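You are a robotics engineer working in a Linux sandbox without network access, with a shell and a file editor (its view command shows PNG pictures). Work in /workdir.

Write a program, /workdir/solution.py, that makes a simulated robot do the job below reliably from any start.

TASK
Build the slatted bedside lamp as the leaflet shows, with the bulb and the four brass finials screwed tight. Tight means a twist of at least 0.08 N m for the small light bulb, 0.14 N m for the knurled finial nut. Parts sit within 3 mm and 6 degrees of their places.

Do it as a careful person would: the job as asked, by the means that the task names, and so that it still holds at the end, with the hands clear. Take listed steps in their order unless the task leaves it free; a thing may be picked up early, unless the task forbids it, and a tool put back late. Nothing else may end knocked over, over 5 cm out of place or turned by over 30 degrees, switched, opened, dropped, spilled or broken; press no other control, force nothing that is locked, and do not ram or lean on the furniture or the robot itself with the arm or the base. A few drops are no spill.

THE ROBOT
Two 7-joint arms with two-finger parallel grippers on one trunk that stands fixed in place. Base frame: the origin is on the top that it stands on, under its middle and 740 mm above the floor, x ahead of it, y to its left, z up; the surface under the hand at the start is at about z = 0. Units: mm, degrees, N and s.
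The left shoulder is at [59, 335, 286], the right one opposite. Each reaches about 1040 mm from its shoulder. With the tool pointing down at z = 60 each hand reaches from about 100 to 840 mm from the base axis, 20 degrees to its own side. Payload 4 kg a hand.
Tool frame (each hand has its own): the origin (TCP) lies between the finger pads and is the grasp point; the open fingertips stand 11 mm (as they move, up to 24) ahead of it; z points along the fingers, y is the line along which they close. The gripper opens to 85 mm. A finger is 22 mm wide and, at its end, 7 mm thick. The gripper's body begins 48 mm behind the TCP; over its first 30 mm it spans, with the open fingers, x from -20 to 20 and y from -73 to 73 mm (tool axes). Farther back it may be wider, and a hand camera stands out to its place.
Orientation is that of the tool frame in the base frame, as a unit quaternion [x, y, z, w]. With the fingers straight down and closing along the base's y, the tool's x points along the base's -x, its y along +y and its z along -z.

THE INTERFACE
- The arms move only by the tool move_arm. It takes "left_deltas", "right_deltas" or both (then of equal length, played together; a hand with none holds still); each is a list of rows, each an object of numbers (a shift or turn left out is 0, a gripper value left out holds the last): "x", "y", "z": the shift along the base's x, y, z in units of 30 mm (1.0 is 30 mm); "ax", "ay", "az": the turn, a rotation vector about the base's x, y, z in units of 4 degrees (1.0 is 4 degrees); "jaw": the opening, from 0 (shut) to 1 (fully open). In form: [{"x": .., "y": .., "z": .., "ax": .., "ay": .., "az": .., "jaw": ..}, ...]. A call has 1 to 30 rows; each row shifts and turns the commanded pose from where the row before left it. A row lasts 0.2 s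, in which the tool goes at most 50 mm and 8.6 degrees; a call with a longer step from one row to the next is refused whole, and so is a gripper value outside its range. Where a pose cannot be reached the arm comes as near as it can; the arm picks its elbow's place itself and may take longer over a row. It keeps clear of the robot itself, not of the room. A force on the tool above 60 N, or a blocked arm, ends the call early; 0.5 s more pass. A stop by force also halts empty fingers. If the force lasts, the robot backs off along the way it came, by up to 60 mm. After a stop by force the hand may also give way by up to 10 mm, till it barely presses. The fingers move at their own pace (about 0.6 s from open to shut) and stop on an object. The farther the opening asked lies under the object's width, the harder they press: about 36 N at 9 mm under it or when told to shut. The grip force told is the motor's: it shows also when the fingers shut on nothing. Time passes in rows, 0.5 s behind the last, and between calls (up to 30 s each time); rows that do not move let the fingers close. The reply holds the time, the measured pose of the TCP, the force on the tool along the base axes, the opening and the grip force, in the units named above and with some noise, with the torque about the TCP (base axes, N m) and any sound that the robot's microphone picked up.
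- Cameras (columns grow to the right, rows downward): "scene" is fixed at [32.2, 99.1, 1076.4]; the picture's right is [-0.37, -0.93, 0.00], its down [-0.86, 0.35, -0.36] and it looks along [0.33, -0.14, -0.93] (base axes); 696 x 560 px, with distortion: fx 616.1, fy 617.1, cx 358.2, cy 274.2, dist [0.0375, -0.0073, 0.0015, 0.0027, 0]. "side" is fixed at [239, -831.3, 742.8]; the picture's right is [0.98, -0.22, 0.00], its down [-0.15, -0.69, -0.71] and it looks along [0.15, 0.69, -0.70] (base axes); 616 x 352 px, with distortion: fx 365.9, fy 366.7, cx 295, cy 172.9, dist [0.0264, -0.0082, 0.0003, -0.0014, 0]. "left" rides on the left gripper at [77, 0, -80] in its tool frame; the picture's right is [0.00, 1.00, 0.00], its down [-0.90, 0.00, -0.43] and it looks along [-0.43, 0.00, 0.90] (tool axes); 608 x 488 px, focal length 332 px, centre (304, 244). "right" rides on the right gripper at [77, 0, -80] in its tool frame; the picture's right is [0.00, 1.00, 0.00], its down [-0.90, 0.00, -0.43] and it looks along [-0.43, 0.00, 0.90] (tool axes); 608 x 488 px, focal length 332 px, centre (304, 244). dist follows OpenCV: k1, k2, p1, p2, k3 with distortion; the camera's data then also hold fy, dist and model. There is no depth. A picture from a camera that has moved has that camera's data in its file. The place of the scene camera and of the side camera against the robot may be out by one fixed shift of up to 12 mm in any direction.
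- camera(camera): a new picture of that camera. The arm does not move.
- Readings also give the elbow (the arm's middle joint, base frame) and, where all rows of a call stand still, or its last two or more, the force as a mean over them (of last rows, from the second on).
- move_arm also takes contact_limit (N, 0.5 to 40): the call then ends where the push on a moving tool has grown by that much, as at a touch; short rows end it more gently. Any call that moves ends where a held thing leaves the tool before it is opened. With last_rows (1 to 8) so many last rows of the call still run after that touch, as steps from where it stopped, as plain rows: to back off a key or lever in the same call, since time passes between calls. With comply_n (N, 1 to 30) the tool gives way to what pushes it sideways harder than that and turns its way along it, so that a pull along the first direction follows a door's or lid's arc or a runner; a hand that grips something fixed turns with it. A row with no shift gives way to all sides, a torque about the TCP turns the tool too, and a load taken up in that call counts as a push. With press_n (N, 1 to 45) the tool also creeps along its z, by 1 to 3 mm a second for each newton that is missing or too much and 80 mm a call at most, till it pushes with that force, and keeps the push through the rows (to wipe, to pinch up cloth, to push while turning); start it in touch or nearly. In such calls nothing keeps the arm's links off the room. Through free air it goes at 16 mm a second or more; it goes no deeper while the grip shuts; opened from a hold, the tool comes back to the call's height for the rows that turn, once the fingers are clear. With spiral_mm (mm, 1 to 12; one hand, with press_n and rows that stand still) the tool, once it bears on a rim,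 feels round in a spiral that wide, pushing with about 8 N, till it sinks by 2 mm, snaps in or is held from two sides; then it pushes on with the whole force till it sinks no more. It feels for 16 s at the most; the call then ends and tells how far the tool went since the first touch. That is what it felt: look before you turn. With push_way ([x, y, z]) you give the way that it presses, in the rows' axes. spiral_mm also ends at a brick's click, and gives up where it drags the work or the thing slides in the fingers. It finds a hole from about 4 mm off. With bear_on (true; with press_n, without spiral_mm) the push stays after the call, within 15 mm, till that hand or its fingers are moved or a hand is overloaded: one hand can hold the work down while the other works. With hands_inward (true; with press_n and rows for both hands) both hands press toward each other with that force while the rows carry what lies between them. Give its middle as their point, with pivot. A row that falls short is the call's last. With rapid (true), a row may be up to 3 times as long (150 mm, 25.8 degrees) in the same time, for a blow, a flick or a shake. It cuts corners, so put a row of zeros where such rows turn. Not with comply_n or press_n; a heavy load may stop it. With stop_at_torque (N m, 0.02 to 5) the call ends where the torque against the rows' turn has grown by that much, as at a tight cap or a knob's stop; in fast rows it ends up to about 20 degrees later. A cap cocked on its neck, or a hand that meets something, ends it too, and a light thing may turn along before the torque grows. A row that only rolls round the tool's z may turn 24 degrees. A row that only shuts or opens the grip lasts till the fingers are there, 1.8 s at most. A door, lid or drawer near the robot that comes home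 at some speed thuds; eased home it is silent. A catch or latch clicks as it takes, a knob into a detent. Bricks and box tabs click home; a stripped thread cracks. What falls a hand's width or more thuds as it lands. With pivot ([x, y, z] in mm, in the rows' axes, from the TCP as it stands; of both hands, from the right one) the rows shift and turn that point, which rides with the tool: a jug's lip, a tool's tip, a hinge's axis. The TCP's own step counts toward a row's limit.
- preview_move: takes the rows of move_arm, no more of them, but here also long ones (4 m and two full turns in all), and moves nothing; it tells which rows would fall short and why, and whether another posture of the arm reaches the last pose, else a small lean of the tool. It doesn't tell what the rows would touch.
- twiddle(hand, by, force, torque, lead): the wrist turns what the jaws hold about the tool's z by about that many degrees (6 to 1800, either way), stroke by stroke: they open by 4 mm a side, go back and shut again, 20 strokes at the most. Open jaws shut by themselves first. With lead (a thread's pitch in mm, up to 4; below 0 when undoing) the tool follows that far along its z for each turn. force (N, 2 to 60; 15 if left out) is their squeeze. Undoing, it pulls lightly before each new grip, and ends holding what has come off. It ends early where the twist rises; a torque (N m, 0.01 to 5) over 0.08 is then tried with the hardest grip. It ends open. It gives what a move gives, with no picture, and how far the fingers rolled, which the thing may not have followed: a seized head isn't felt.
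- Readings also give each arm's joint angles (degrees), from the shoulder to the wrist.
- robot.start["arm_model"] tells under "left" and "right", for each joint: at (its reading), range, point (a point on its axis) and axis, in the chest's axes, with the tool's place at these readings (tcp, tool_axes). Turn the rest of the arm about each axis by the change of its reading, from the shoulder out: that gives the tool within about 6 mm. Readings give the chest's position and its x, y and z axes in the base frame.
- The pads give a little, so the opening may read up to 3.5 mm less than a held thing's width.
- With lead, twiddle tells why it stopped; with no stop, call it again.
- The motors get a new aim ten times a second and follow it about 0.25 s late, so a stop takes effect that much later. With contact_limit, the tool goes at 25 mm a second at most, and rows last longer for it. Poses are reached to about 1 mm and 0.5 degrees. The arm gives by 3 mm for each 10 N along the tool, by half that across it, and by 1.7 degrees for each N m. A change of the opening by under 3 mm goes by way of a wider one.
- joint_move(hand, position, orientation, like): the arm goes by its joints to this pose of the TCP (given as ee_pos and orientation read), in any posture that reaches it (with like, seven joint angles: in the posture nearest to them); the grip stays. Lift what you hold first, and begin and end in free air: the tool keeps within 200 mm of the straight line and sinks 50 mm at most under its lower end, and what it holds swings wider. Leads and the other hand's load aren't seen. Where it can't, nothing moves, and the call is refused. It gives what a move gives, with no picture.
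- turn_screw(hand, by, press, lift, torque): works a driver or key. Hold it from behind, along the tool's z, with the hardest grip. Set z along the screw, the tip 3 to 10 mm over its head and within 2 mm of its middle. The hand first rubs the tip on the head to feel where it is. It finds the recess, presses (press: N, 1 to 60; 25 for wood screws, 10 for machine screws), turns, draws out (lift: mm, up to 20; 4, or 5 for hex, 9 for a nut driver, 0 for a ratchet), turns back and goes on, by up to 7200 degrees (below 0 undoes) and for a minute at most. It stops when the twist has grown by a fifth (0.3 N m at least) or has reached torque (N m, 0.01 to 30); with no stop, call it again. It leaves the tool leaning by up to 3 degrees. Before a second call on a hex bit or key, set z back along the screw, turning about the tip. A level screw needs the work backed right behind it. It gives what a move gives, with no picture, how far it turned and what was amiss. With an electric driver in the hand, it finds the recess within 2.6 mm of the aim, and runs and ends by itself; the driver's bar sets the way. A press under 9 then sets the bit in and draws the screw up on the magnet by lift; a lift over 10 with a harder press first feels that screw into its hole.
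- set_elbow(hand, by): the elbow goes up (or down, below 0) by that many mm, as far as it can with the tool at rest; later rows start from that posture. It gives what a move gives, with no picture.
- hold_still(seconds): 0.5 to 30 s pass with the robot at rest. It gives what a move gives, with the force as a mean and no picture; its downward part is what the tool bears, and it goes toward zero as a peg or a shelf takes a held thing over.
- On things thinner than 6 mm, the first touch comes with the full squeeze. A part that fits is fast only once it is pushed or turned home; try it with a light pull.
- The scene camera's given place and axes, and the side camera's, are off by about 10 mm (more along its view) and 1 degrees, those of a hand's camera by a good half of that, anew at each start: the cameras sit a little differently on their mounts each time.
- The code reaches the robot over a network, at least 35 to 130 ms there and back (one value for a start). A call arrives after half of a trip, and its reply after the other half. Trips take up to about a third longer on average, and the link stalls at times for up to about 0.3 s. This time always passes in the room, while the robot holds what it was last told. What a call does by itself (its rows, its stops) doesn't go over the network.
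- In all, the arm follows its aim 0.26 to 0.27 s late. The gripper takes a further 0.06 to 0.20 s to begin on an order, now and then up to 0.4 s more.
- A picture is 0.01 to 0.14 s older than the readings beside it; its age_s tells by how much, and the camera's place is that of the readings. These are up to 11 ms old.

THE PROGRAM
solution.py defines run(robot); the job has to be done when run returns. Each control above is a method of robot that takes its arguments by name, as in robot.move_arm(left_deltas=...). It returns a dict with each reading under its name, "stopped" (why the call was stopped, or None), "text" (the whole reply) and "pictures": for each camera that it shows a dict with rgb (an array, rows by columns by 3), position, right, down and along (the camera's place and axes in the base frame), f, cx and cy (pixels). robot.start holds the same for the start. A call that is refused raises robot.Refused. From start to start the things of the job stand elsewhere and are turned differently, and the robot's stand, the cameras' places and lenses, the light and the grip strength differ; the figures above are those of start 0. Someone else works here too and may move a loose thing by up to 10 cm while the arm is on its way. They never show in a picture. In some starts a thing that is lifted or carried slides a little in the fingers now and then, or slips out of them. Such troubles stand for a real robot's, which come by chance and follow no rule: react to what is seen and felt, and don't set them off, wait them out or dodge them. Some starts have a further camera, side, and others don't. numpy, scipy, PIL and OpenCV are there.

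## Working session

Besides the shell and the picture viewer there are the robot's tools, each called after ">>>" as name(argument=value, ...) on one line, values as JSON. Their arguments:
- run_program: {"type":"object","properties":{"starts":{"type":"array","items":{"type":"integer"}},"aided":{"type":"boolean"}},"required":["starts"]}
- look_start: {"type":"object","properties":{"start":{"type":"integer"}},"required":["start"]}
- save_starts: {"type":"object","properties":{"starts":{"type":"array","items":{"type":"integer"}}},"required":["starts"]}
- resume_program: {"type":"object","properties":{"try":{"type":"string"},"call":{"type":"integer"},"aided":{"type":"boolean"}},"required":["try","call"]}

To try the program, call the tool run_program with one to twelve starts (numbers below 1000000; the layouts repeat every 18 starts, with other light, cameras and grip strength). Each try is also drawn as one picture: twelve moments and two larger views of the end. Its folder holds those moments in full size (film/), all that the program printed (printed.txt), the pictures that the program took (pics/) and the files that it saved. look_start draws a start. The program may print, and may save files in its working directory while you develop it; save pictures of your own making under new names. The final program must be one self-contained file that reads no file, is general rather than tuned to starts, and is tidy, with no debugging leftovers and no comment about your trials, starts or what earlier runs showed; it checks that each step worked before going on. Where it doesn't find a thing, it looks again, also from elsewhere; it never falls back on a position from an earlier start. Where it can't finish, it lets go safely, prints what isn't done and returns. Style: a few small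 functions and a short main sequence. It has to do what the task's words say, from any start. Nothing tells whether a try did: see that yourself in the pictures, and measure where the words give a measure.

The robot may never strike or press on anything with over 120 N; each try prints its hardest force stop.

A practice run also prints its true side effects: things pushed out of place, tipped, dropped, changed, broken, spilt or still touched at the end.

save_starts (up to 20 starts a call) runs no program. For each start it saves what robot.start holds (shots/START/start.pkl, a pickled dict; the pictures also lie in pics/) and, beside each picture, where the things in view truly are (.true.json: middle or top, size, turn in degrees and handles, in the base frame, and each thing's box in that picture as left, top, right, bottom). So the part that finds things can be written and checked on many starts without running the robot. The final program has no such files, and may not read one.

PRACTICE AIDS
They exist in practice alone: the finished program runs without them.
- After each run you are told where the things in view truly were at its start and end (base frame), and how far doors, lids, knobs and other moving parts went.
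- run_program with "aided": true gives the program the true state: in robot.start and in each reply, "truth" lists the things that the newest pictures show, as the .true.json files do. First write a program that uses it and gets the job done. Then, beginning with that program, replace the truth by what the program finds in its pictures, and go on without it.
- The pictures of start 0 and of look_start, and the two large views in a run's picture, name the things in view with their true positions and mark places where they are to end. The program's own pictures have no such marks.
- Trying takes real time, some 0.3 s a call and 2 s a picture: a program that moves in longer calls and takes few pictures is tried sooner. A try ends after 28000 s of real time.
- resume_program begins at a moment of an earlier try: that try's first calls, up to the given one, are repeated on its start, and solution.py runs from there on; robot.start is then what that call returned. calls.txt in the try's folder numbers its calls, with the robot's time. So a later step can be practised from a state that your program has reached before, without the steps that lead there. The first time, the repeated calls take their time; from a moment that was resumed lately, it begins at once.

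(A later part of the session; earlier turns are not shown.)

View /workdir/v/a.png

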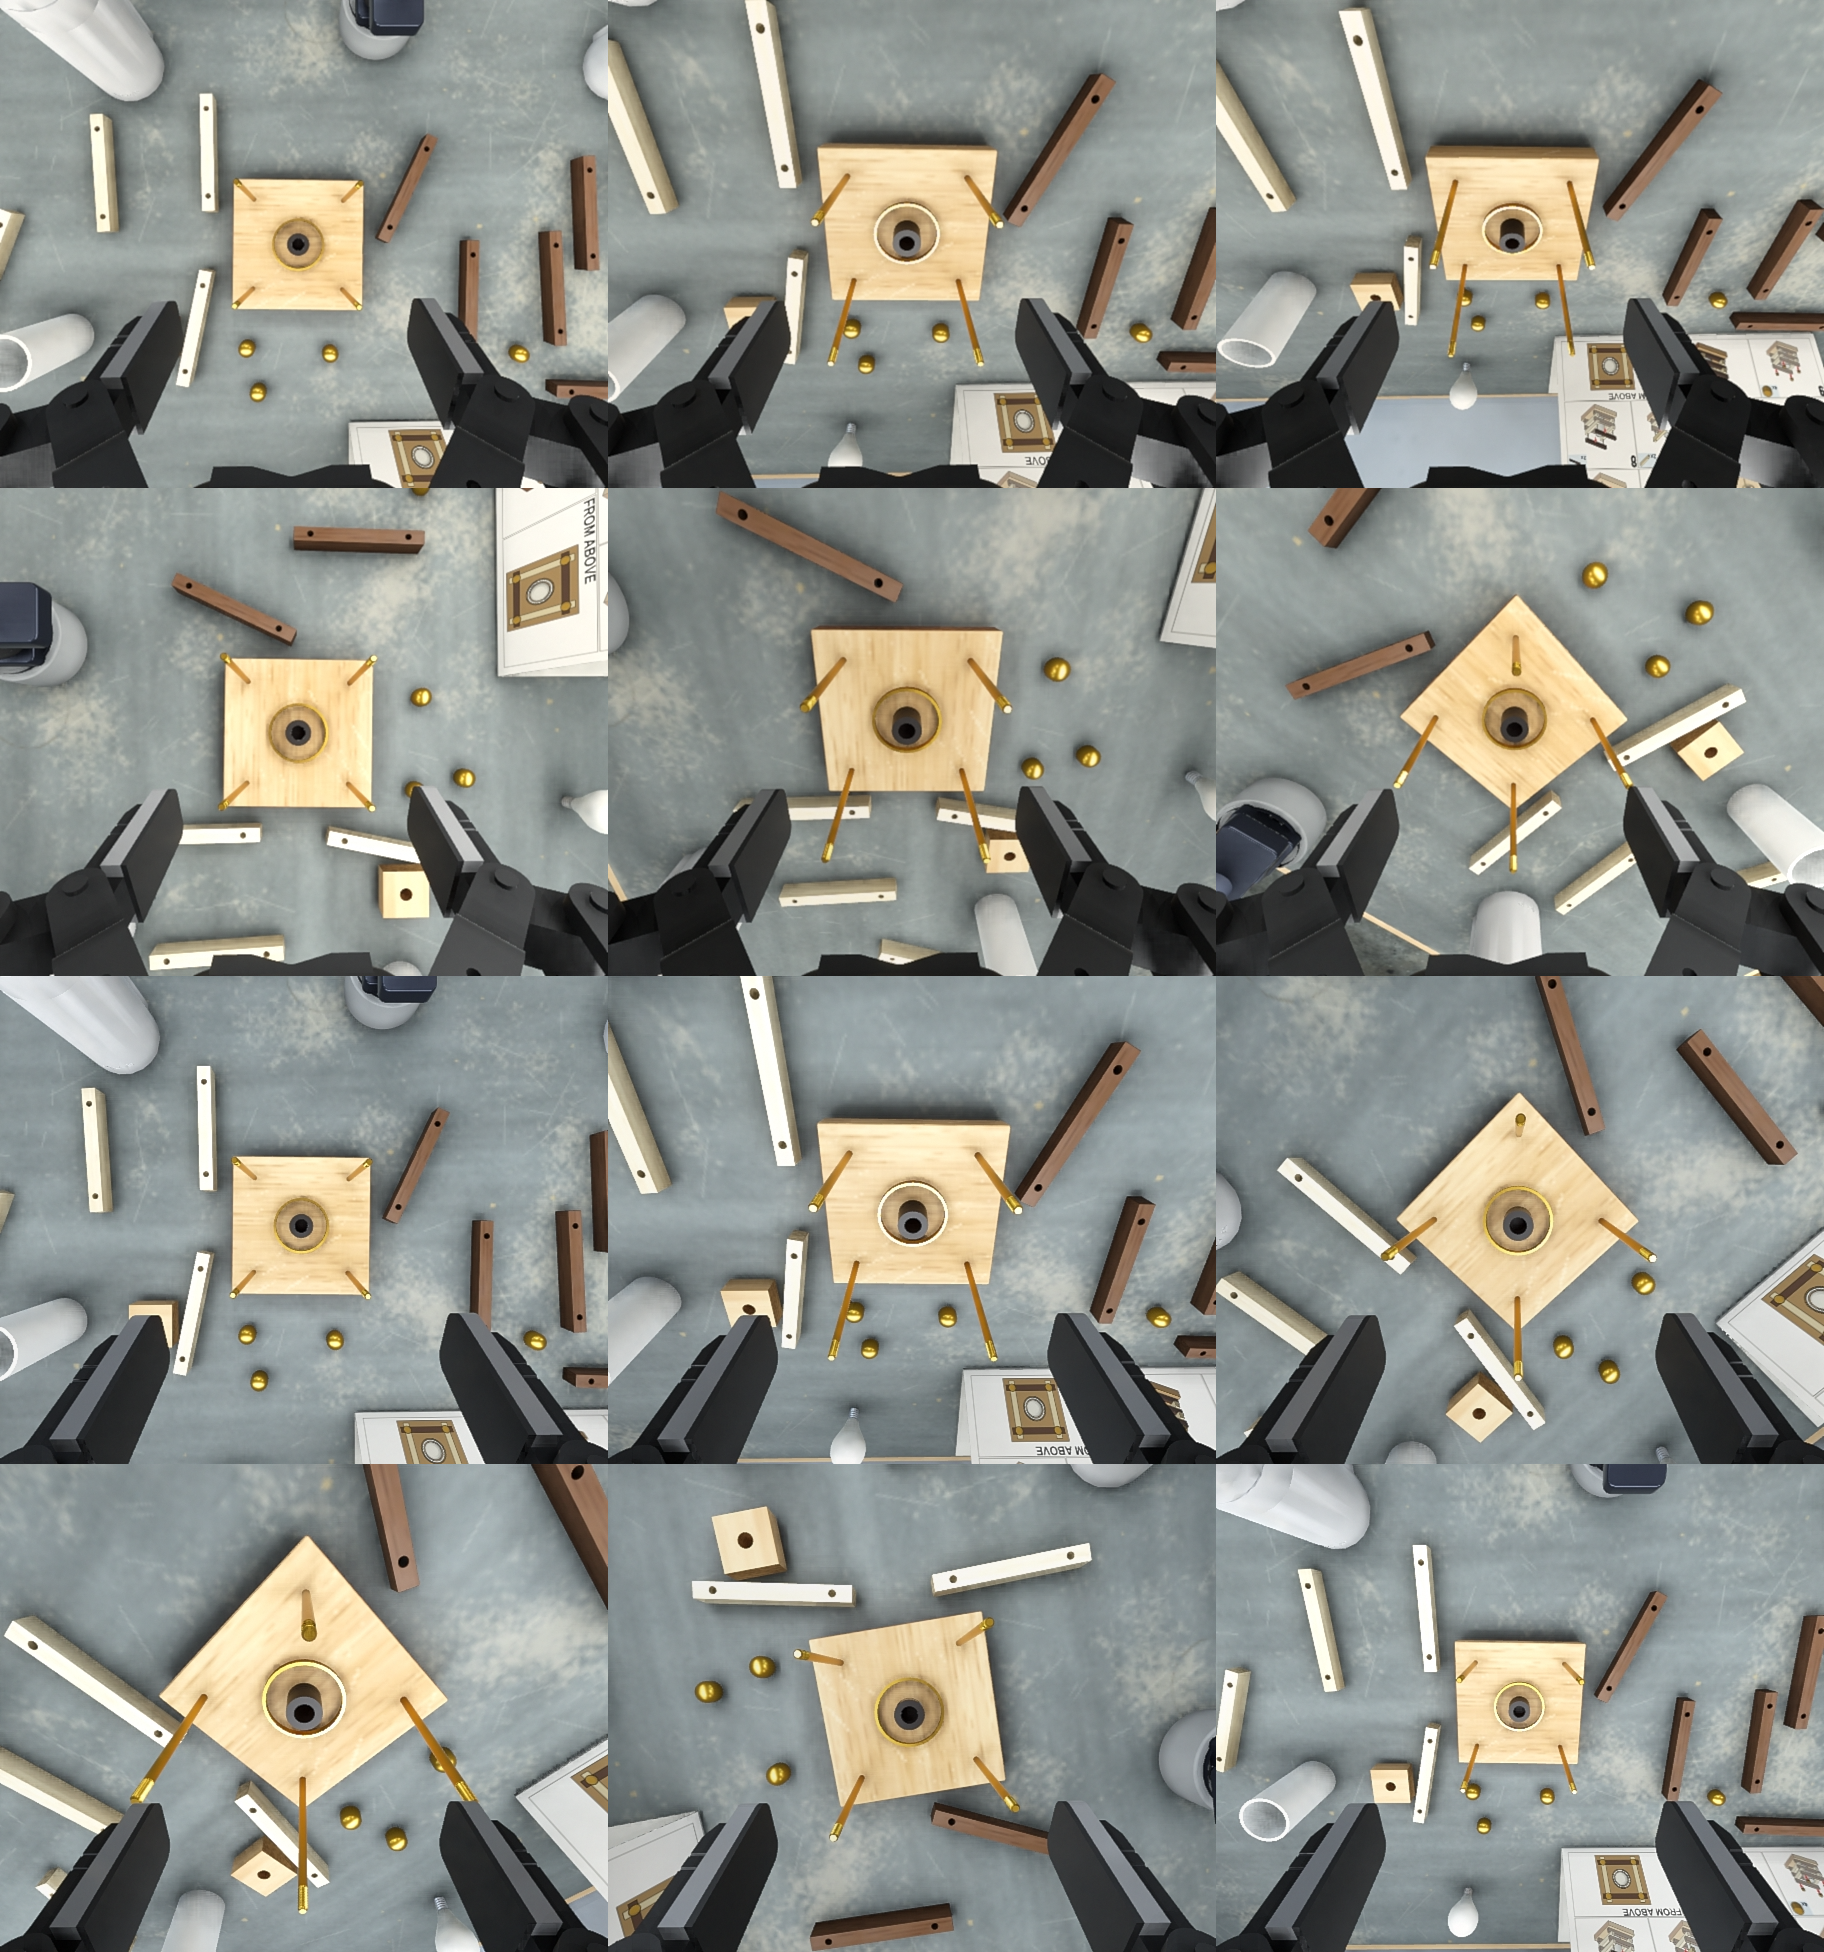

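```bash
cd /workdir; cat > /tmp/ba.py <<'E'
import pickle, numpy as np, cv2, sys, itertools
from scipy.spatial.transform import Rotation as Rot
from scipy.optimize import least_squares
np.set_printoptions(precision=3,suppress=True,linewidth=150)
d='runs/003_start0/'
def load(n):
    r=pickle.load(open(f'{d}cal{n:02d}.pkl','rb')); side=list(r['pictures'])[0]
    return r['pictures'][side]
def holes(p):
    g=cv2.cvtColor(p['rgb'],cv2.COLOR_RGB2GRAY).astype(np.float32)
    g=cv2.GaussianBlur(g,(0,0),0.7)
    bg=cv2.morphologyEx(g,cv2.MORPH_CLOSE,cv2.getStructuringElement(cv2.MORPH_ELLIPSE,(21,21)))
    r=1-g/(bg+5)
    n,lab,st,cen=cv2.connectedComponentsWithStats((r>0.35).astype(np.uint8))
    out=[]
    for i in range(1,n):
        x,y,w,h,a=st[i]
        if 12<a<250 and a>0.62*w*h and max(w,h)<1.8*min(w,h) and x>2 and y>2 and x+w<605 and y+h<485:
            m=cv2.dilate((lab==i).astype(np.uint8),np.ones((3,3)))>0
            yy,xx=np.nonzero(m); ww=np.clip((r[m]-0.15)/0.4,0,1)
            out.append(((xx*ww).sum()/ww.sum(),(yy*ww).sum()/ww.sum(),a))
    return np.array(out)
def axes(p): return np.array([p['right'],p['down'],p['along']]).T
def orth(M):
    u,_,v=np.linalg.svd(M); return u@v
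def cam(p,x):
    A=orth(axes(p)); return p['position']+A@x[:3], A@Rot.from_rotvec(np.radians(x[3:6])).as_matrix()
def hit(p,x,uv,z):
    c,A=cam(p,x); dd=np.c_[(uv[:,0]-304)/(p['f']+x[6]),(uv[:,1]-244)/(p['f']+x[6]),np.ones(len(uv))]@A.T
    return c+dd*((z-c[2])/dd[:,2])[:,None]
def proj(p,x,P):
    c,A=cam(p,x); q=(P-c)@A; r2=(q[:,0]**2+q[:,1]**2)/q[:,2]**2
    return q[:,:2]/q[:,2:]*(p['f']+x[6])*(1+x[7]*r2[:,None])+[304,244]
import json
T=[t for t in json.load(open('shots/0/pics/000_scene.true.json'))['things'] if 'slat' in t['name']]
H=np.array([[t['centre'][0]+s*56*np.cos(np.radians(t['yaw'])),t['centre'][1]+s*56*np.sin(np.radians(t['yaw'])),22] for t in T for s in(-1,1)])
res={}
for name,ids in (('right',range(13)),('left',range(13,26))):
    ps=[load(n) for n in ids]; obs=[]
    for k,p in enumerate(ps):
        h=holes(p); W=hit(p,np.zeros(8),h,22)
        for uv,w in zip(h,W):
            dd=np.linalg.norm(H-w,axis=1); j=dd.argmin()
            if dd[j]<25: obs.append((k,j,uv[0],uv[1]))
    obs=np.array(obs); K=obs[:,0].astype(int); J=obs[:,1].astype(int)
    for free in (6,7,8):
        def f(v):
            x=np.zeros(8); x[:free]=v[:free]; P=np.c_[v[free+1:].reshape(-1,2),np.full(20,v[free])]
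            r=np.zeros((len(obs),2))
            for k,p in enumerate(ps):
                m=K==k; r[m]=proj(p,x,P[J[m]])-obs[m,2:]
            return np.r_[r.ravel(),0.001*(P-H).ravel()]
        s=least_squares(f,np.r_[np.zeros(free),22,H[:,:2].ravel()],loss='soft_l1',f_scale=0.3)
        r=f(s.x)[:2*len(obs)].reshape(-1,2)
        print(name,free,len(obs),s.x[:free],'z',s.x[free],'med',np.median(np.linalg.norm(r,axis=1)))
        if free==6:
            x=np.r_[s.x[:6],0,0]; res[name]=x
            for k in range(13): print('   ',k,(K==k).sum(),np.median(r[K==k],0),np.median(np.abs(r[K==k]),0))
            P=s.x[7:].reshape(-1,2)
            for i in range(10):
                if (J==2*i).sum()>1 and (J==2*i+1).sum()>1: print('   slat',(P[2*i]+P[2*i+1])/2-T[i]['centre'][:2],np.linalg.norm(P[2*i]-P[2*i+1]))
pickle.dump(res,open('/tmp/cal0.pkl','wb'))
E
python3 /tmp/ba.py
```

```text
right 6 108 [ 2.007  4.027 -8.848  0.634  0.757  0.325] z 21.51050704863239 med 0.1585926196162038
    0 14 [-0.052  0.05 ] [0.078 0.06 ]
    1 10 [0.154 0.107] [0.154 0.107]
    2 9 [-0.052  0.003] [0.097 0.097]
    3 8 [-0.098  0.148] [0.1   0.148]
    4 9 [ 0.023 -0.179] [0.076 0.179]
    5 7 [0.096 0.121] [0.096 0.136]
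    6 5 [0.019 0.016] [0.033 0.058]
    7 6 [-0.06   0.036] [0.085 0.085]
    8 6 [-0.124  0.017] [0.124 0.054]
    9 6 [ 0.186 -0.033] [0.186 0.082]
    10 7 [-0.034 -0.146] [0.063 0.146]
    11 7 [-0.016 -0.101] [0.059 0.101]
    12 14 [0.017 0.022] [0.031 0.044]
   slat [-1.53   0.182] 111.99035574118233
   slat [-0.665  0.851] 112.14245737803337
   slat [ 0.705 -0.001] 111.83462469579383
   slat [-0.709 -0.217] 112.0909317772956
   slat [0.463 0.08 ] 111.84895500549023
   slat [0.047 0.236] 112.06593350787746
   slat [-0.275 -0.459] 112.00111580258563
right 7 108 [ 2.009  3.984 -8.835  0.628  0.756  0.331  0.356] z 21.499193860998414 med 0.15604193229261148
right 8 108 [ 2.017  4.013 -9.326  0.632  0.754  0.332  0.573  0.002] z 21.494708321391126 med 0.15772462070295573
left 6 114 [-0.903 -5.093 12.786 -0.042  0.482  0.217] z 21.264749422217083 med 0.14548325267600812
    0 12 [-0.105  0.056] [0.105 0.056]
    1 10 [ 0.043 -0.151] [0.09  0.151]
    2 9 [0.055 0.001] [0.135 0.057]
    3 9 [0.06  0.091] [0.06  0.091]
    4 8 [-0.029 -0.049] [0.064 0.054]
    5 10 [ 0.048 -0.031] [0.054 0.083]
    6 6 [0.031 0.063] [0.111 0.077]
    7 8 [ 0.017 -0.054] [0.101 0.107]
    8 5 [-0.008  0.114] [0.063 0.132]
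    9 6 [-0.031 -0.089] [0.056 0.089]
    10 9 [-0.158 -0.015] [0.158 0.036]
    11 7 [0.081 0.042] [0.09  0.042]
    12 15 [0.205 0.069] [0.211 0.08 ]
   slat [-0.357  0.005] 112.17061062224096
   slat [ 0.175 -0.981] 111.82833859099405
   slat [-0.133 -0.773] 112.19392132864833
   slat [ 0.088 -0.777] 111.94160598529946
   slat [-0.302 -0.849] 112.04568254121118
   slat [-0.211 -1.167] 112.05159253064906
left 7 114 [-0.896 -5.135 12.772 -0.049  0.48   0.223  0.357] z 21.255649005030676 med 0.1404566786180435
left 8 114 [-0.898 -5.139 12.867 -0.05   0.481  0.222  0.307 -0.   ] z 21.25573568681418 med 0.1432518721623237
```

```bash
cd /workdir; cat > dev.py <<'E'
import pickle, numpy as np, cv2, sys, itertools, json, glob
from scipy.spatial.transform import Rotation as Rot
from scipy.optimize import least_squares
np.set_printoptions(precision=3,suppress=True,linewidth=150)
def axes(p): return np.array([p['right'],p['down'],p['along']]).T
def orth(M):
    u,_,v=np.linalg.svd(M); return u@v
def cam(p,x):
    A=orth(axes(p)); return p['position']+A@x[:3], A@Rot.from_rotvec(np.radians(x[3:6])).as_matrix()
def hit(p,x,uv,z):
    uv=np.atleast_2d(uv)
    c,A=cam(p,x); dd=np.c_[(uv[:,0]-304)/p['f'],(uv[:,1]-244)/p['f'],np.ones(len(uv))]@A.T
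    return c+dd*((z-c[2])/dd[:,2])[:,None]
def proj(p,x,P):
    c,A=cam(p,x); q=(np.atleast_2d(P)-c)@A
    return q[:,:2]/q[:,2:]*p['f']+[304,244]
def circ(c,r,z,n=40):
    a=np.linspace(0,2*np.pi,n); return np.c_[c[0]+r*np.cos(a),c[1]+r*np.sin(a),np.full(n,z)]
def zoom(p,x,curves,box,s=5):
    x0,y0,x1,y1=box
    im=cv2.resize(p['rgb'][y0:y1,x0:x1,::-1],None,fx=s,fy=s,interpolation=cv2.INTER_CUBIC)
    for c in curves:
        q=(proj(p,x,c)-[x0,y0]+0.5)*s-0.5
        cv2.polylines(im,[np.round(q*16).astype(np.int32)],False,(255,0,255),1,cv2.LINE_AA,4)
    return im
E
cat > /tmp/g.py <<'E'
import sys; sys.path.insert(0,'/workdir')
from dev import *
cal=pickle.load(open('/tmp/cal0.pkl','rb'))
def load(n):
    r=pickle.load(open(f'runs/003_start0/cal{n:02d}.pkl','rb')); side=list(r['pictures'])[0]
    return r['pictures'][side],cal[side]
c=np.array([299,-106.]); a=np.radians(-91); Rm=np.array([[np.cos(a),-np.sin(a)],[np.sin(a),np.cos(a)]])
def W(u,v): return c+Rm@[u,v]
sq=lambda h,z: np.array([[*W(u*h,v*h),z] for u,v in((1,1),(1,-1),(-1,-1),(-1,1),(1,1))])
cur=[sq(82,28),sq(82,0),circ(c,33,36),circ(c,7.5,56),circ(c,14,56)]+[circ(W(u*56,v*56),3,z) for u in(-1,1) for v in(-1,1) for z in (28,138,150)]
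ims=[]
for n,box in((21,(140,60,480,450)),(3,(170,110,442,422))):
    p,x=load(n); ims.append(zoom(p,x,cur,box,4 if n==21 else 5))
cv2.imwrite('v/a.png',np.hstack(ims))
E
python3 /tmp/g.py
```

```text
(no output)
```

View /workdir/v/a.png

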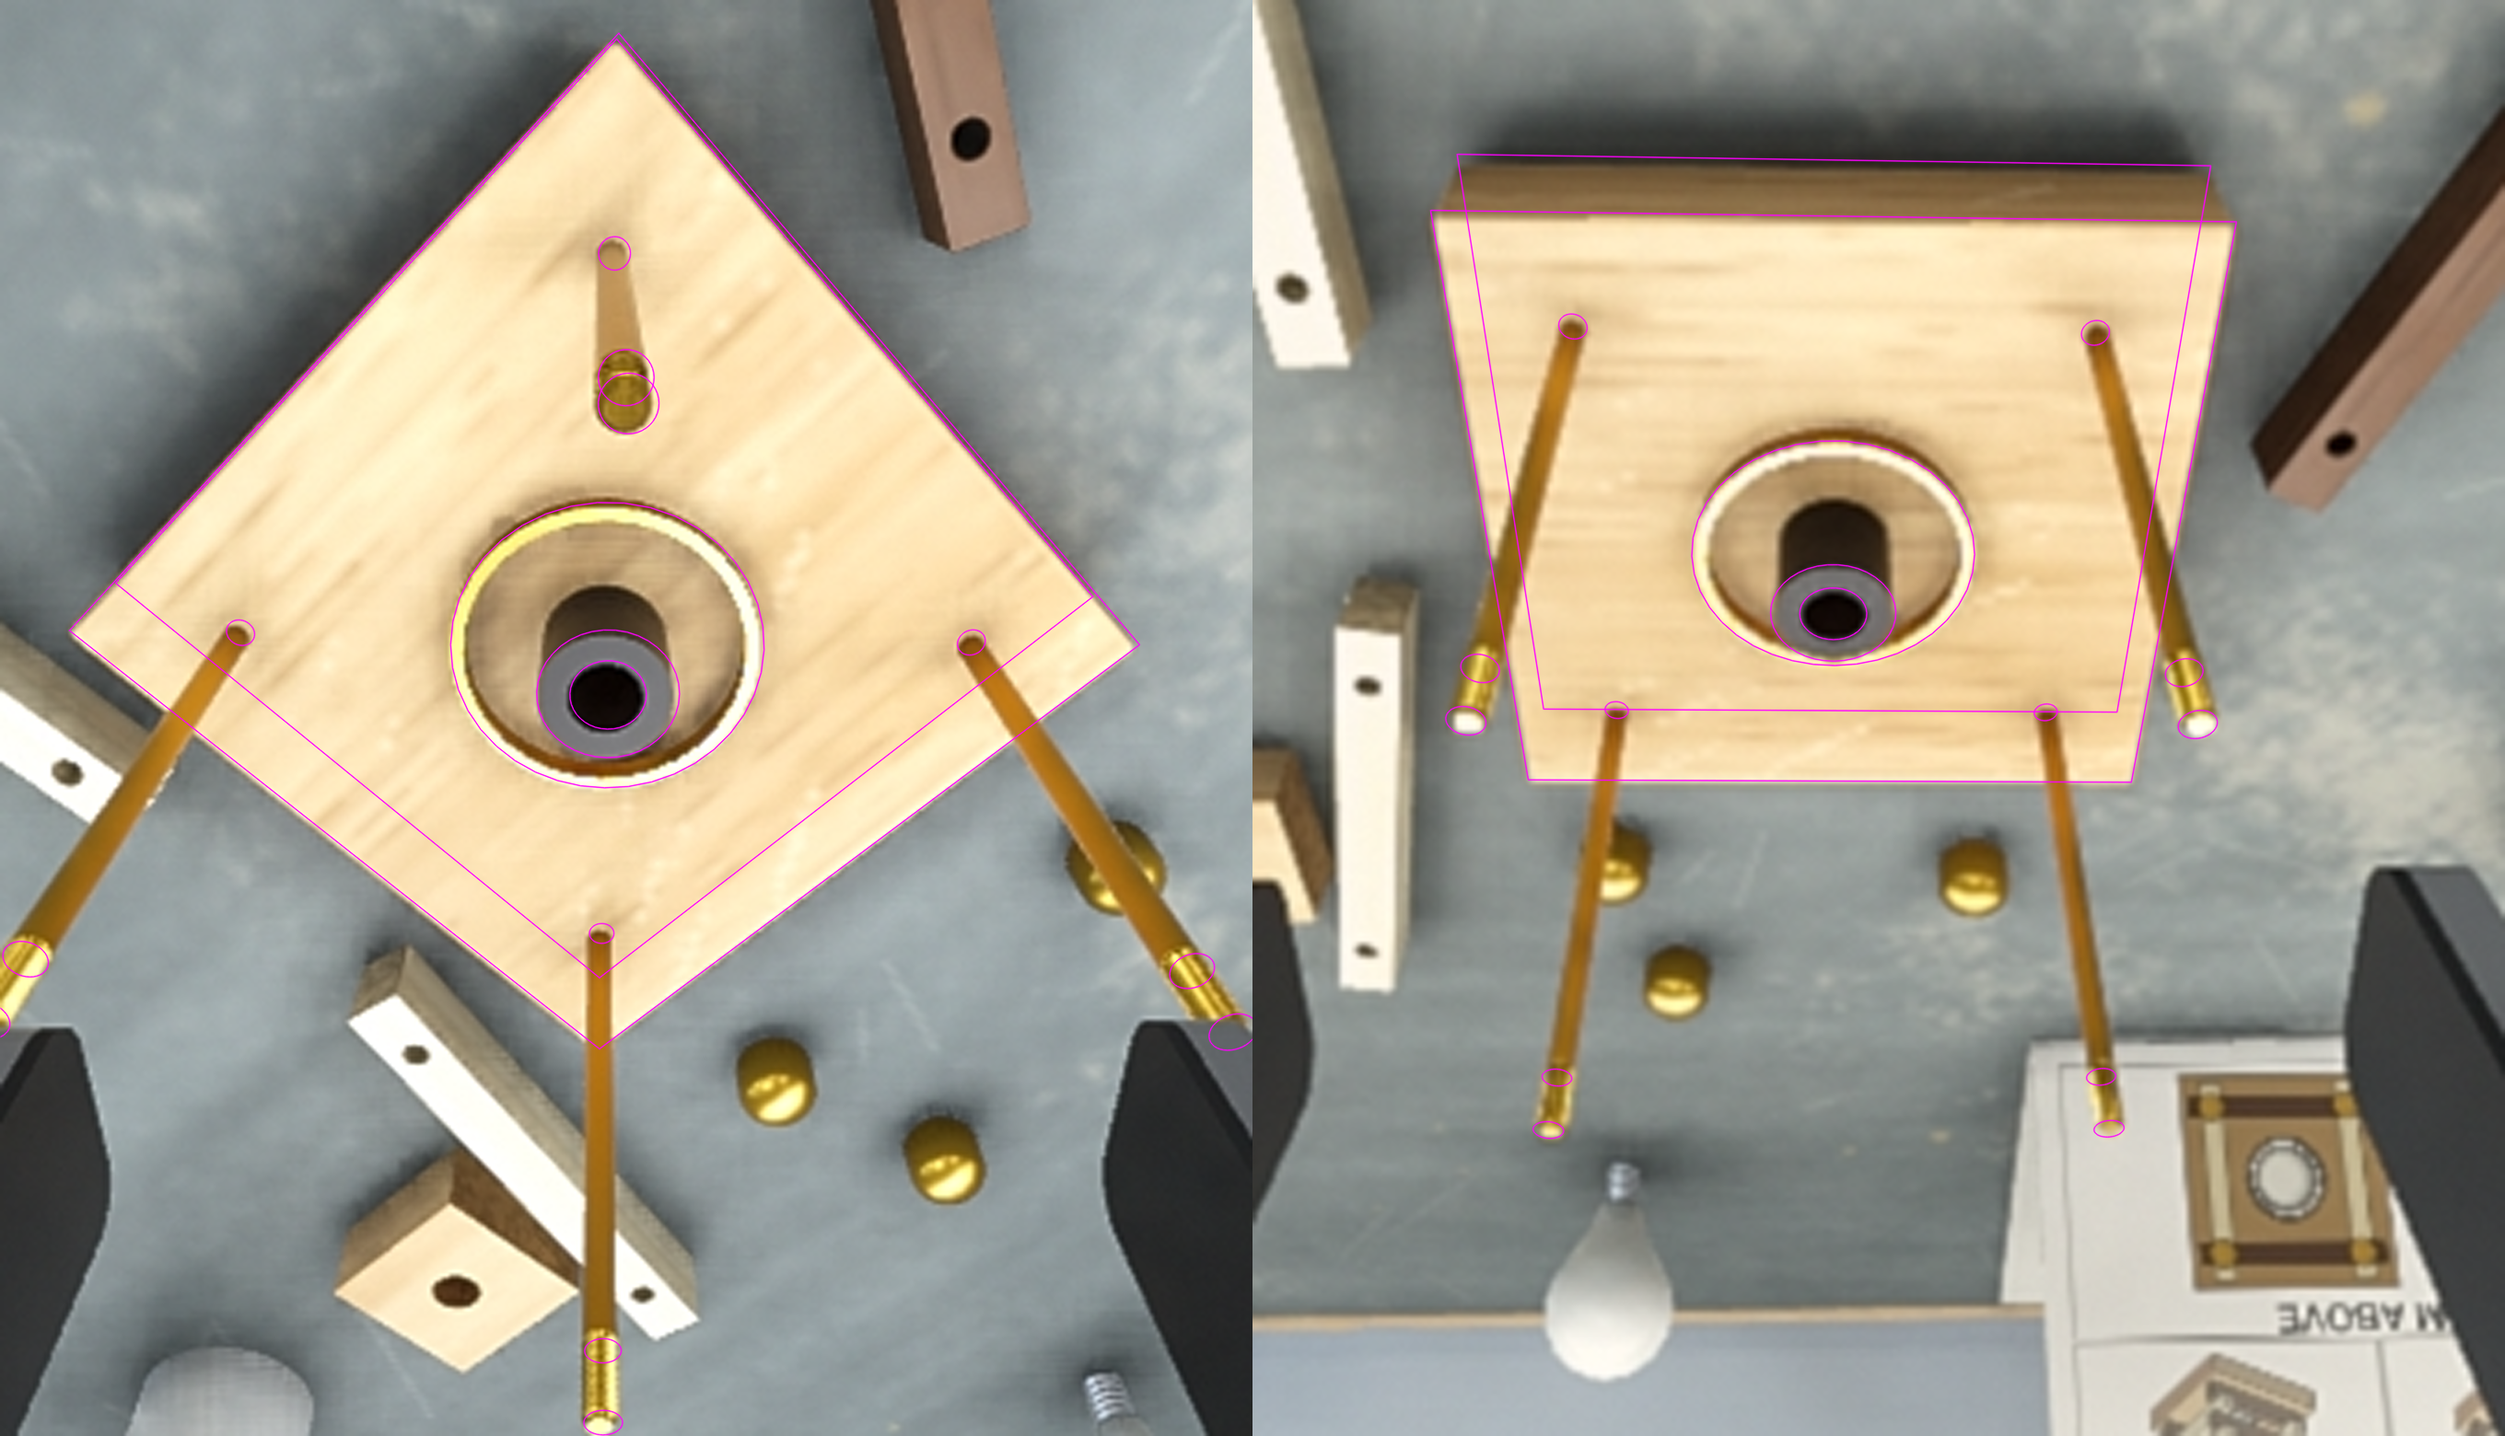

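```bash
cd /workdir; cat > lib1.py <<'E'
import numpy as np, cv2, time, pickle
from scipy.spatial.transform import Rotation as Rot
np.set_printoptions(precision=2,suppress=True,linewidth=150)
DOWN = Rot.from_quat([0,1,0,0])
def down(yaw=0,pitch=0):
    return Rot.from_euler('z',yaw,degrees=True)*Rot.from_euler('y',-pitch,degrees=True)*DOWN
KNOWN=None
class Arm:
    def __init__(s,robot,side):
        s.r=robot; s.side=side; s.upd(robot.start,True)
    def upd(s,rep,sync=True,tag=None):
        s.rep=rep; h=s.side
        s.p=np.array(rep[h+'_ee_pos']); s.R=Rot.from_quat(rep[h+'_orientation'])
        s.F=np.array(rep[h+'_ft_force']); s.w=rep[h+'_grip_width']
        if sync or rep['stopped']: s.cp,s.cR=s.p.copy(),s.R
        if tag:
            extra={k:v for k,v in rep.items() if not k.startswith(('left_','right_','chest','left joints','right joints')) and k not in('text','pictures','time','truth') and v is not None}
            print(f"{rep['time']:.1f}",h[0],tag,s.p,np.round((s.R*DOWN.inv()).as_euler('xyz',degrees=True),1),'F',s.F,'T',rep[h+'_wrist_torque'],'w',s.w,rep[h+'_finger_force'],extra or '')
        return rep
    def raw(s,rows,tag='raw',**kw):
        for r in rows:
            s.cp=s.cp+30*np.array([r.get(k,0) for k in 'xyz']); s.cR=Rot.from_rotvec(np.radians([4*r.get('a'+k,0) for k in 'xyz']))*s.cR
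        return s.upd(s.r.move_arm(**{s.side+'_deltas':rows},**kw),any(k in kw for k in('press_n','comply_n')),tag)
    def go(s,p,R=None,step=45,rs=8,jaw=None,tag='go',**kw):
        R=s.cR if R is None else R
        d=np.array(p,float)-s.cp; w=np.degrees((R*s.cR.inv()).as_rotvec())
        n=int(max(1,np.ceil(np.linalg.norm(d)/step),np.ceil(np.linalg.norm(w)/rs)))
        row=dict(zip(('x','y','z','ax','ay','az'),map(float,np.r_[d/30/n,w/4/n])))
        if jaw is not None: row['jaw']=jaw/85
        rows=[dict(row) for _ in range(n)]
        for i in range(0,len(rows),30):
            s.raw(rows[i:i+30],tag=tag+str(np.round(p,1)),**kw)
            if s.rep['stopped']: break
        return s.rep
    def grip(s,w): return s.raw([{'jaw':w/85}],tag=f'grip{w}')
    def snap(s,name=None):
        rep=s.r.camera(camera=s.side)
        if name: pickle.dump(rep,open(name+'.pkl','wb'))
        return rep['pictures'][s.side]
    def twiddle(s,**kw): return s.upd(s.r.twiddle(hand=s.side,**kw),True,'twiddle')
    def hold(s,t=0.5): return s.upd(s.r.hold_still(seconds=t),False,'hold')
E
cat lib1.py > solution.py; cat >> solution.py <<'E'
def run(robot):
    L=Arm(robot,'left'); A=Arm(robot,'right')
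    L.go([300,450,330],down())
    A.go([620,-190,150],down(-30)); A.snap('b0')
    A.go([620,-190,52],step=25); A.snap('b1')
    A.grip(40); A.snap('b2')
    A.go([620,-190,230]); A.hold(); A.snap('b3')
    A.go([299,-106,230],down(-60)); A.snap('b4')
    A.go([299,-106,115]); A.snap('b5')
    A.go([299,-106,80],step=2,contact_limit=3); A.snap('b6')
    A.raw([{}]*3,press_n=5)
    for k in range(3):
        rep=A.twiddle(by=720,force=15,lead=2.8,torque=0.12)
        if k==0: print(rep['text'])
        A.snap()
E
```

```text
(no output)
```

>>> run_program(starts=[0])

```text
start 0: the program ran to its end; ended at 126 s after 23 calls; force stops 0; side effects: none; picture: runs/004_start0/film.png
truly, at the start (base frame, mm): lamp base middle [299.0, -106.0, 75.0], turned -91.0 degrees; frosted sleeve middle [419.0, -409.0, 52.0], turned -51.0 degrees; walnut slat middle [261.0, 276.0, 11.0], turned 2.0 degrees; walnut slat middle [370.0, 118.0, 11.0], turned -2.0 degrees; maple slat middle [206.0, -358.0, 11.0], turned 3.0 degrees; maple slat middle [324.0, -504.0, 11.0], turned -21.0 degrees; walnut slat middle [358.0, 232.0, 11.0], turned 2.0 degrees; walnut slat middle [496.0, 304.0, 11.0], turned -93.0 degrees; maple slat middle [180.0, -222.0, 11.0], turned 1.0 degrees; maple slat middle [406.0, -240.0, 11.0], turned -12.0 degrees; walnut slat middle [252.0, 372.0, 11.0], turned -149.0 degrees; walnut slat middle [227.0, 37.0, 11.0], turned -26.0 degrees; small light bulb middle [620.0, -190.0, 39.0], turned -113.0 degrees; knurled finial nut middle [436.0, -175.0, 11.0], turned 123.0 degrees; knurled finial nut middle [494.0, -160.0, 11.0], turned 107.0 degrees; knurled finial nut middle [447.0, 187.0, 11.0], turned -140.0 degrees
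truly, at the end (base frame, mm): lamp base middle [299.0, -106.0, 75.0], turned -93.0 degrees; frosted sleeve middle [419.0, -409.0, 52.0], turned -51.0 degrees; walnut slat middle [261.0, 276.0, 11.0], turned 2.0 degrees; walnut slat middle [370.0, 118.0, 11.0], turned -2.0 degrees; maple slat middle [206.0, -358.0, 11.0], turned 3.0 degrees; maple slat middle [324.0, -504.0, 11.0], turned -21.0 degrees; walnut slat middle [358.0, 232.0, 11.0], turned 2.0 degrees; walnut slat middle [496.0, 304.0, 11.0], turned -93.0 degrees; maple slat middle [180.0, -222.0, 11.0], turned 1.0 degrees; maple slat middle [406.0, -240.0, 11.0], turned -12.0 degrees; walnut slat middle [252.0, 372.0, 11.0], turned -149.0 degrees; walnut slat middle [227.0, 37.0, 11.0], turned -26.0 degrees; small light bulb middle [299.0, -106.0, 78.0], turned -141.0 degrees; knurled finial nut middle [436.0, -175.0, 11.0], turned 123.0 degrees; knurled finial nut middle [494.0, -160.0, 11.0], turned 107.0 degrees; knurled finial nut middle [447.0, 187.0, 11.0], turned -140.0 degrees
. ] F [-0.1  0.6  1.6] T [-0.04, -0.01, 0.02] w 43.7 9.1 
11.0 r go[ 620 -190  230] [ 618.9 -190.6  228.8] [  0.1  -0.1 -30. ] F [-0.2 -0.4 -0.8] T [0.0, -0.01, 0.01] w 43.7 8.4 
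12.1 r hold [ 619.2 -190.5  229. ] [  0.1   0.  -30. ] F [ 0.4 -1.1 -0.9] T [0.0, 0.01, 0.0] w 43.7 7.7 
14.5 r go[ 299 -106  230] [ 298.5 -107.2  229.5] [  0.2  -0.1 -59.8] F [-1.  -0.1 -0.4] T [0.02, -0.02, -0.03] w 43.7 8.2 
16.1 r go[ 299 -106  115] [ 298.8 -106.9  114.9] [ -0.2   0.1 -59.7] F [0.6 0.8 0. ] T [0.01, 0.01, 0.0] w 43.7 7.8 
18.8 r go[ 299 -106   80] [ 299.3 -106.4   99.8] [ -0.1   0.1 -59.7] F [-0.5  0.3  0.3] T [-0.03, -0.03, -0.04] w 43.7 7.9 {'stopped': "stopped in row 10 (right hand): the force on the tool changed by as much as was asked; the commanded pose now lies on the row's line, as far along as the tool got", 'stopped in row 10 (right hand)': "the force on the tool changed by as much as was asked; the commanded pose now lies on the row's line, as far along as the tool got"}
20.2 r raw [ 299.4 -106.3   99.8] [  0.    0.  -59.7] F [-0.9 -0.7  5.3] T [-0.05, 0.04, -0.02] w 43.7 8.3 
71.3 r twiddle [ 299.3 -106.8   95.5] [  0.4   0.1 120. ] F [ 0.6 -0.5  0. ] T [-0.01, 0.02, 0.02] w 64.0 0.0 {'fingers rolled': 720.0, 'strokes': 5}
time: 71.3
left_ee_pos: [298.1, 449.1, 329.3]
left_orientation: [-0.001, 1.0, 0.0, 0.001]
left_ft_force: [-0.2, 0.0, 0.6]
left_mean force: [0.0, 0.12, 0.09]
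left_wrist_torque: [0.0, 0.01, -0.02]
left_grip_width: 84.9
left_finger_force: 0.1
left_joint angles: [-104.0, 31.2, -113.6, 106.3, 28.3, 87.5, 165.6]
left_elbow: [-3.0, 532.8, 649.7]
right_ee_pos: [299.3, -106.8, 95.5]
right_orientation: [0.866, -0.5, -0.001, 0.003]
right_ft_force: [0.6, -0.5, 0.0]
right_mean force: [0.05, 0.16, 0.18]
right_wrist_torque: [-0.01, 0.02, 0.02]
right_grip_width: 64.0
right_finger_force: 0.0
right_joint angles: [67.7, 25.1, 32.6, 126.3, -23.4, 34.9, -78.0]
right_elbow: [134.4, -163.6, 665.3]
chest position: [0.1, -0.0, 285.8]
chest axes: [[1.0, 0.0, 0.0], [0.0, 1.0, 0.0], [0.0, 0.0, 1.0]]
fingers rolled: 720.0
strokes: 5
114.0 r twiddle [ 298.7 -106.3   94.2] [   0.7   -0.3 -176.3] F [-0.4 -0.3  0.6] T [-0.01, 0.0, -0.01] w 63.5 0.1 {'stopped': 'the twist at the wrist rose to the torque asked for', 'fingers rolled': 348.0, 'strokes': 5}
126.1 r twiddle [ 298.5 -106.4   94.5] [  0.7  -0.3 179.9] F [-0.5 -0.2 -0.9] T [0.0, 0.01, 0.01] w 63.5 0.0 {'stopped': 'the twist at the wrist rose to the torque asked for', 'fingers rolled': 1.0, 'strokes': 2}
```

```bash
cd /workdir; d=$(ls -d runs/* | tail -1); cat $d/printed.txt; ls $d/pics | grep png
```

```text
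3.2 l go[300 450 330] [297.6 449.8 329.3] [-0.1 -0.2  0.1] F [-0.4  0.  -0.5] T [-0.01, 0.0, 0.03] w 84.9 0.0 
5.6 r go[ 620 -190  150] [ 619.6 -190.8  151.5] [  0.1  -0.1 -30. ] F [-0.2  0.4  0.1] T [-0.02, 0.01, 0.05] w 85.2 0.1 
7.2 r go[ 620 -190   52] [ 620.1 -191.1   52.5] [  0.1   0.  -30. ] F [ 0.9  0.4 -0.6] T [0.01, -0.01, -0.01] w 85.2 0.0 
9.4 r grip40 [ 620.2 -191.    52.7] [  0.1  -0.1 -30. ] F [-0.1  0.6  1.6] T [-0.04, -0.01, 0.02] w 43.7 9.1 
11.0 r go[ 620 -190  230] [ 618.9 -190.6  228.8] [  0.1  -0.1 -30. ] F [-0.2 -0.4 -0.8] T [0.0, -0.01, 0.01] w 43.7 8.4 
12.1 r hold [ 619.2 -190.5  229. ] [  0.1   0.  -30. ] F [ 0.4 -1.1 -0.9] T [0.0, 0.01, 0.0] w 43.7 7.7 
14.5 r go[ 299 -106  230] [ 298.5 -107.2  229.5] [  0.2  -0.1 -59.8] F [-1.  -0.1 -0.4] T [0.02, -0.02, -0.03] w 43.7 8.2 
16.1 r go[ 299 -106  115] [ 298.8 -106.9  114.9] [ -0.2   0.1 -59.7] F [0.6 0.8 0. ] T [0.01, 0.01, 0.0] w 43.7 7.8 
18.8 r go[ 299 -106   80] [ 299.3 -106.4   99.8] [ -0.1   0.1 -59.7] F [-0.5  0.3  0.3] T [-0.03, -0.03, -0.04] w 43.7 7.9 {'stopped': "stopped in row 10 (right hand): the force on the tool changed by as much as was asked; the commanded pose now lies on the row's line, as far along as the tool got", 'stopped in row 10 (right hand)': "the force on the tool changed by as much as was asked; the commanded pose now lies on the row's line, as far along as the tool got"}
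20.2 r raw [ 299.4 -106.3   99.8] [  0.    0.  -59.7] F [-0.9 -0.7  5.3] T [-0.05, 0.04, -0.02] w 43.7 8.3 
71.3 r twiddle [ 299.3 -106.8   95.5] [  0.4   0.1 120. ] F [ 0.6 -0.5  0. ] T [-0.01, 0.02, 0.02] w 64.0 0.0 {'fingers rolled': 720.0, 'strokes': 5}
time: 71.3
left_ee_pos: [298.1, 449.1, 329.3]
left_orientation: [-0.001, 1.0, 0.0, 0.001]
left_ft_force: [-0.2, 0.0, 0.6]
left_mean force: [0.0, 0.12, 0.09]
left_wrist_torque: [0.0, 0.01, -0.02]
left_grip_width: 84.9
left_finger_force: 0.1
left_joint angles: [-104.0, 31.2, -113.6, 106.3, 28.3, 87.5, 165.6]
left_elbow: [-3.0, 532.8, 649.7]
right_ee_pos: [299.3, -106.8, 95.5]
right_orientation: [0.866, -0.5, -0.001, 0.003]
right_ft_force: [0.6, -0.5, 0.0]
right_mean force: [0.05, 0.16, 0.18]
right_wrist_torque: [-0.01, 0.02, 0.02]
right_grip_width: 64.0
right_finger_force: 0.0
right_joint angles: [67.7, 25.1, 32.6, 126.3, -23.4, 34.9, -78.0]
right_elbow: [134.4, -163.6, 665.3]
chest position: [0.1, -0.0, 285.8]
chest axes: [[1.0, 0.0, 0.0], [0.0, 1.0, 0.0], [0.0, 0.0, 1.0]]
fingers rolled: 720.0
strokes: 5
114.0 r twiddle [ 298.7 -106.3   94.2] [   0.7   -0.3 -176.3] F [-0.4 -0.3  0.6] T [-0.01, 0.0, -0.01] w 63.5 0.1 {'stopped': 'the twist at the wrist rose to the torque asked for', 'fingers rolled': 348.0, 'strokes': 5}
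126.1 r twiddle [ 298.5 -106.4   94.5] [  0.7  -0.3 179.9] F [-0.5 -0.2 -0.9] T [0.0, 0.01, 0.01] w 63.5 0.0 {'stopped': 'the twist at the wrist rose to the torque asked for', 'fingers rolled': 1.0, 'strokes': 2}
000_left.png
000_right.png
000_scene.png
000_side.png
004_right.png
006_right.png
008_right.png
012_right.png
014_right.png
017_right.png
019_right.png
023_right.png
026_right.png
029_right.png
```

```bash
cd /workdir; cat > mont.py <<'E'
import sys, cv2, numpy as np, glob, os
# usage: mont.py out cols scale files...
out,cols,s=sys.argv[1],int(sys.argv[2]),float(sys.argv[3]); ims=[]
for f in sys.argv[4:]:
    im=cv2.imread(f); im=cv2.resize(im,(int(608*s),int(488*s)),interpolation=cv2.INTER_AREA if s<1 else cv2.INTER_CUBIC)
    cv2.putText(im,os.path.basename(f)[:-4],(5,18),0,0.6,(0,0,255),2); ims.append(im)
while len(ims)%cols: ims.append(np.zeros_like(ims[0]))
cv2.imwrite(out,np.vstack([np.hstack(ims[i:i+cols]) for i in range(0,len(ims),cols)]))
E
p=runs/004_start0/pics; python3 mont.py v/a.png 3 1 $p/006_right.png $p/008_right.png $p/012_right.png $p/014_right.png $p/019_right.png $p/029_right.png
```

```text
(no output)
```

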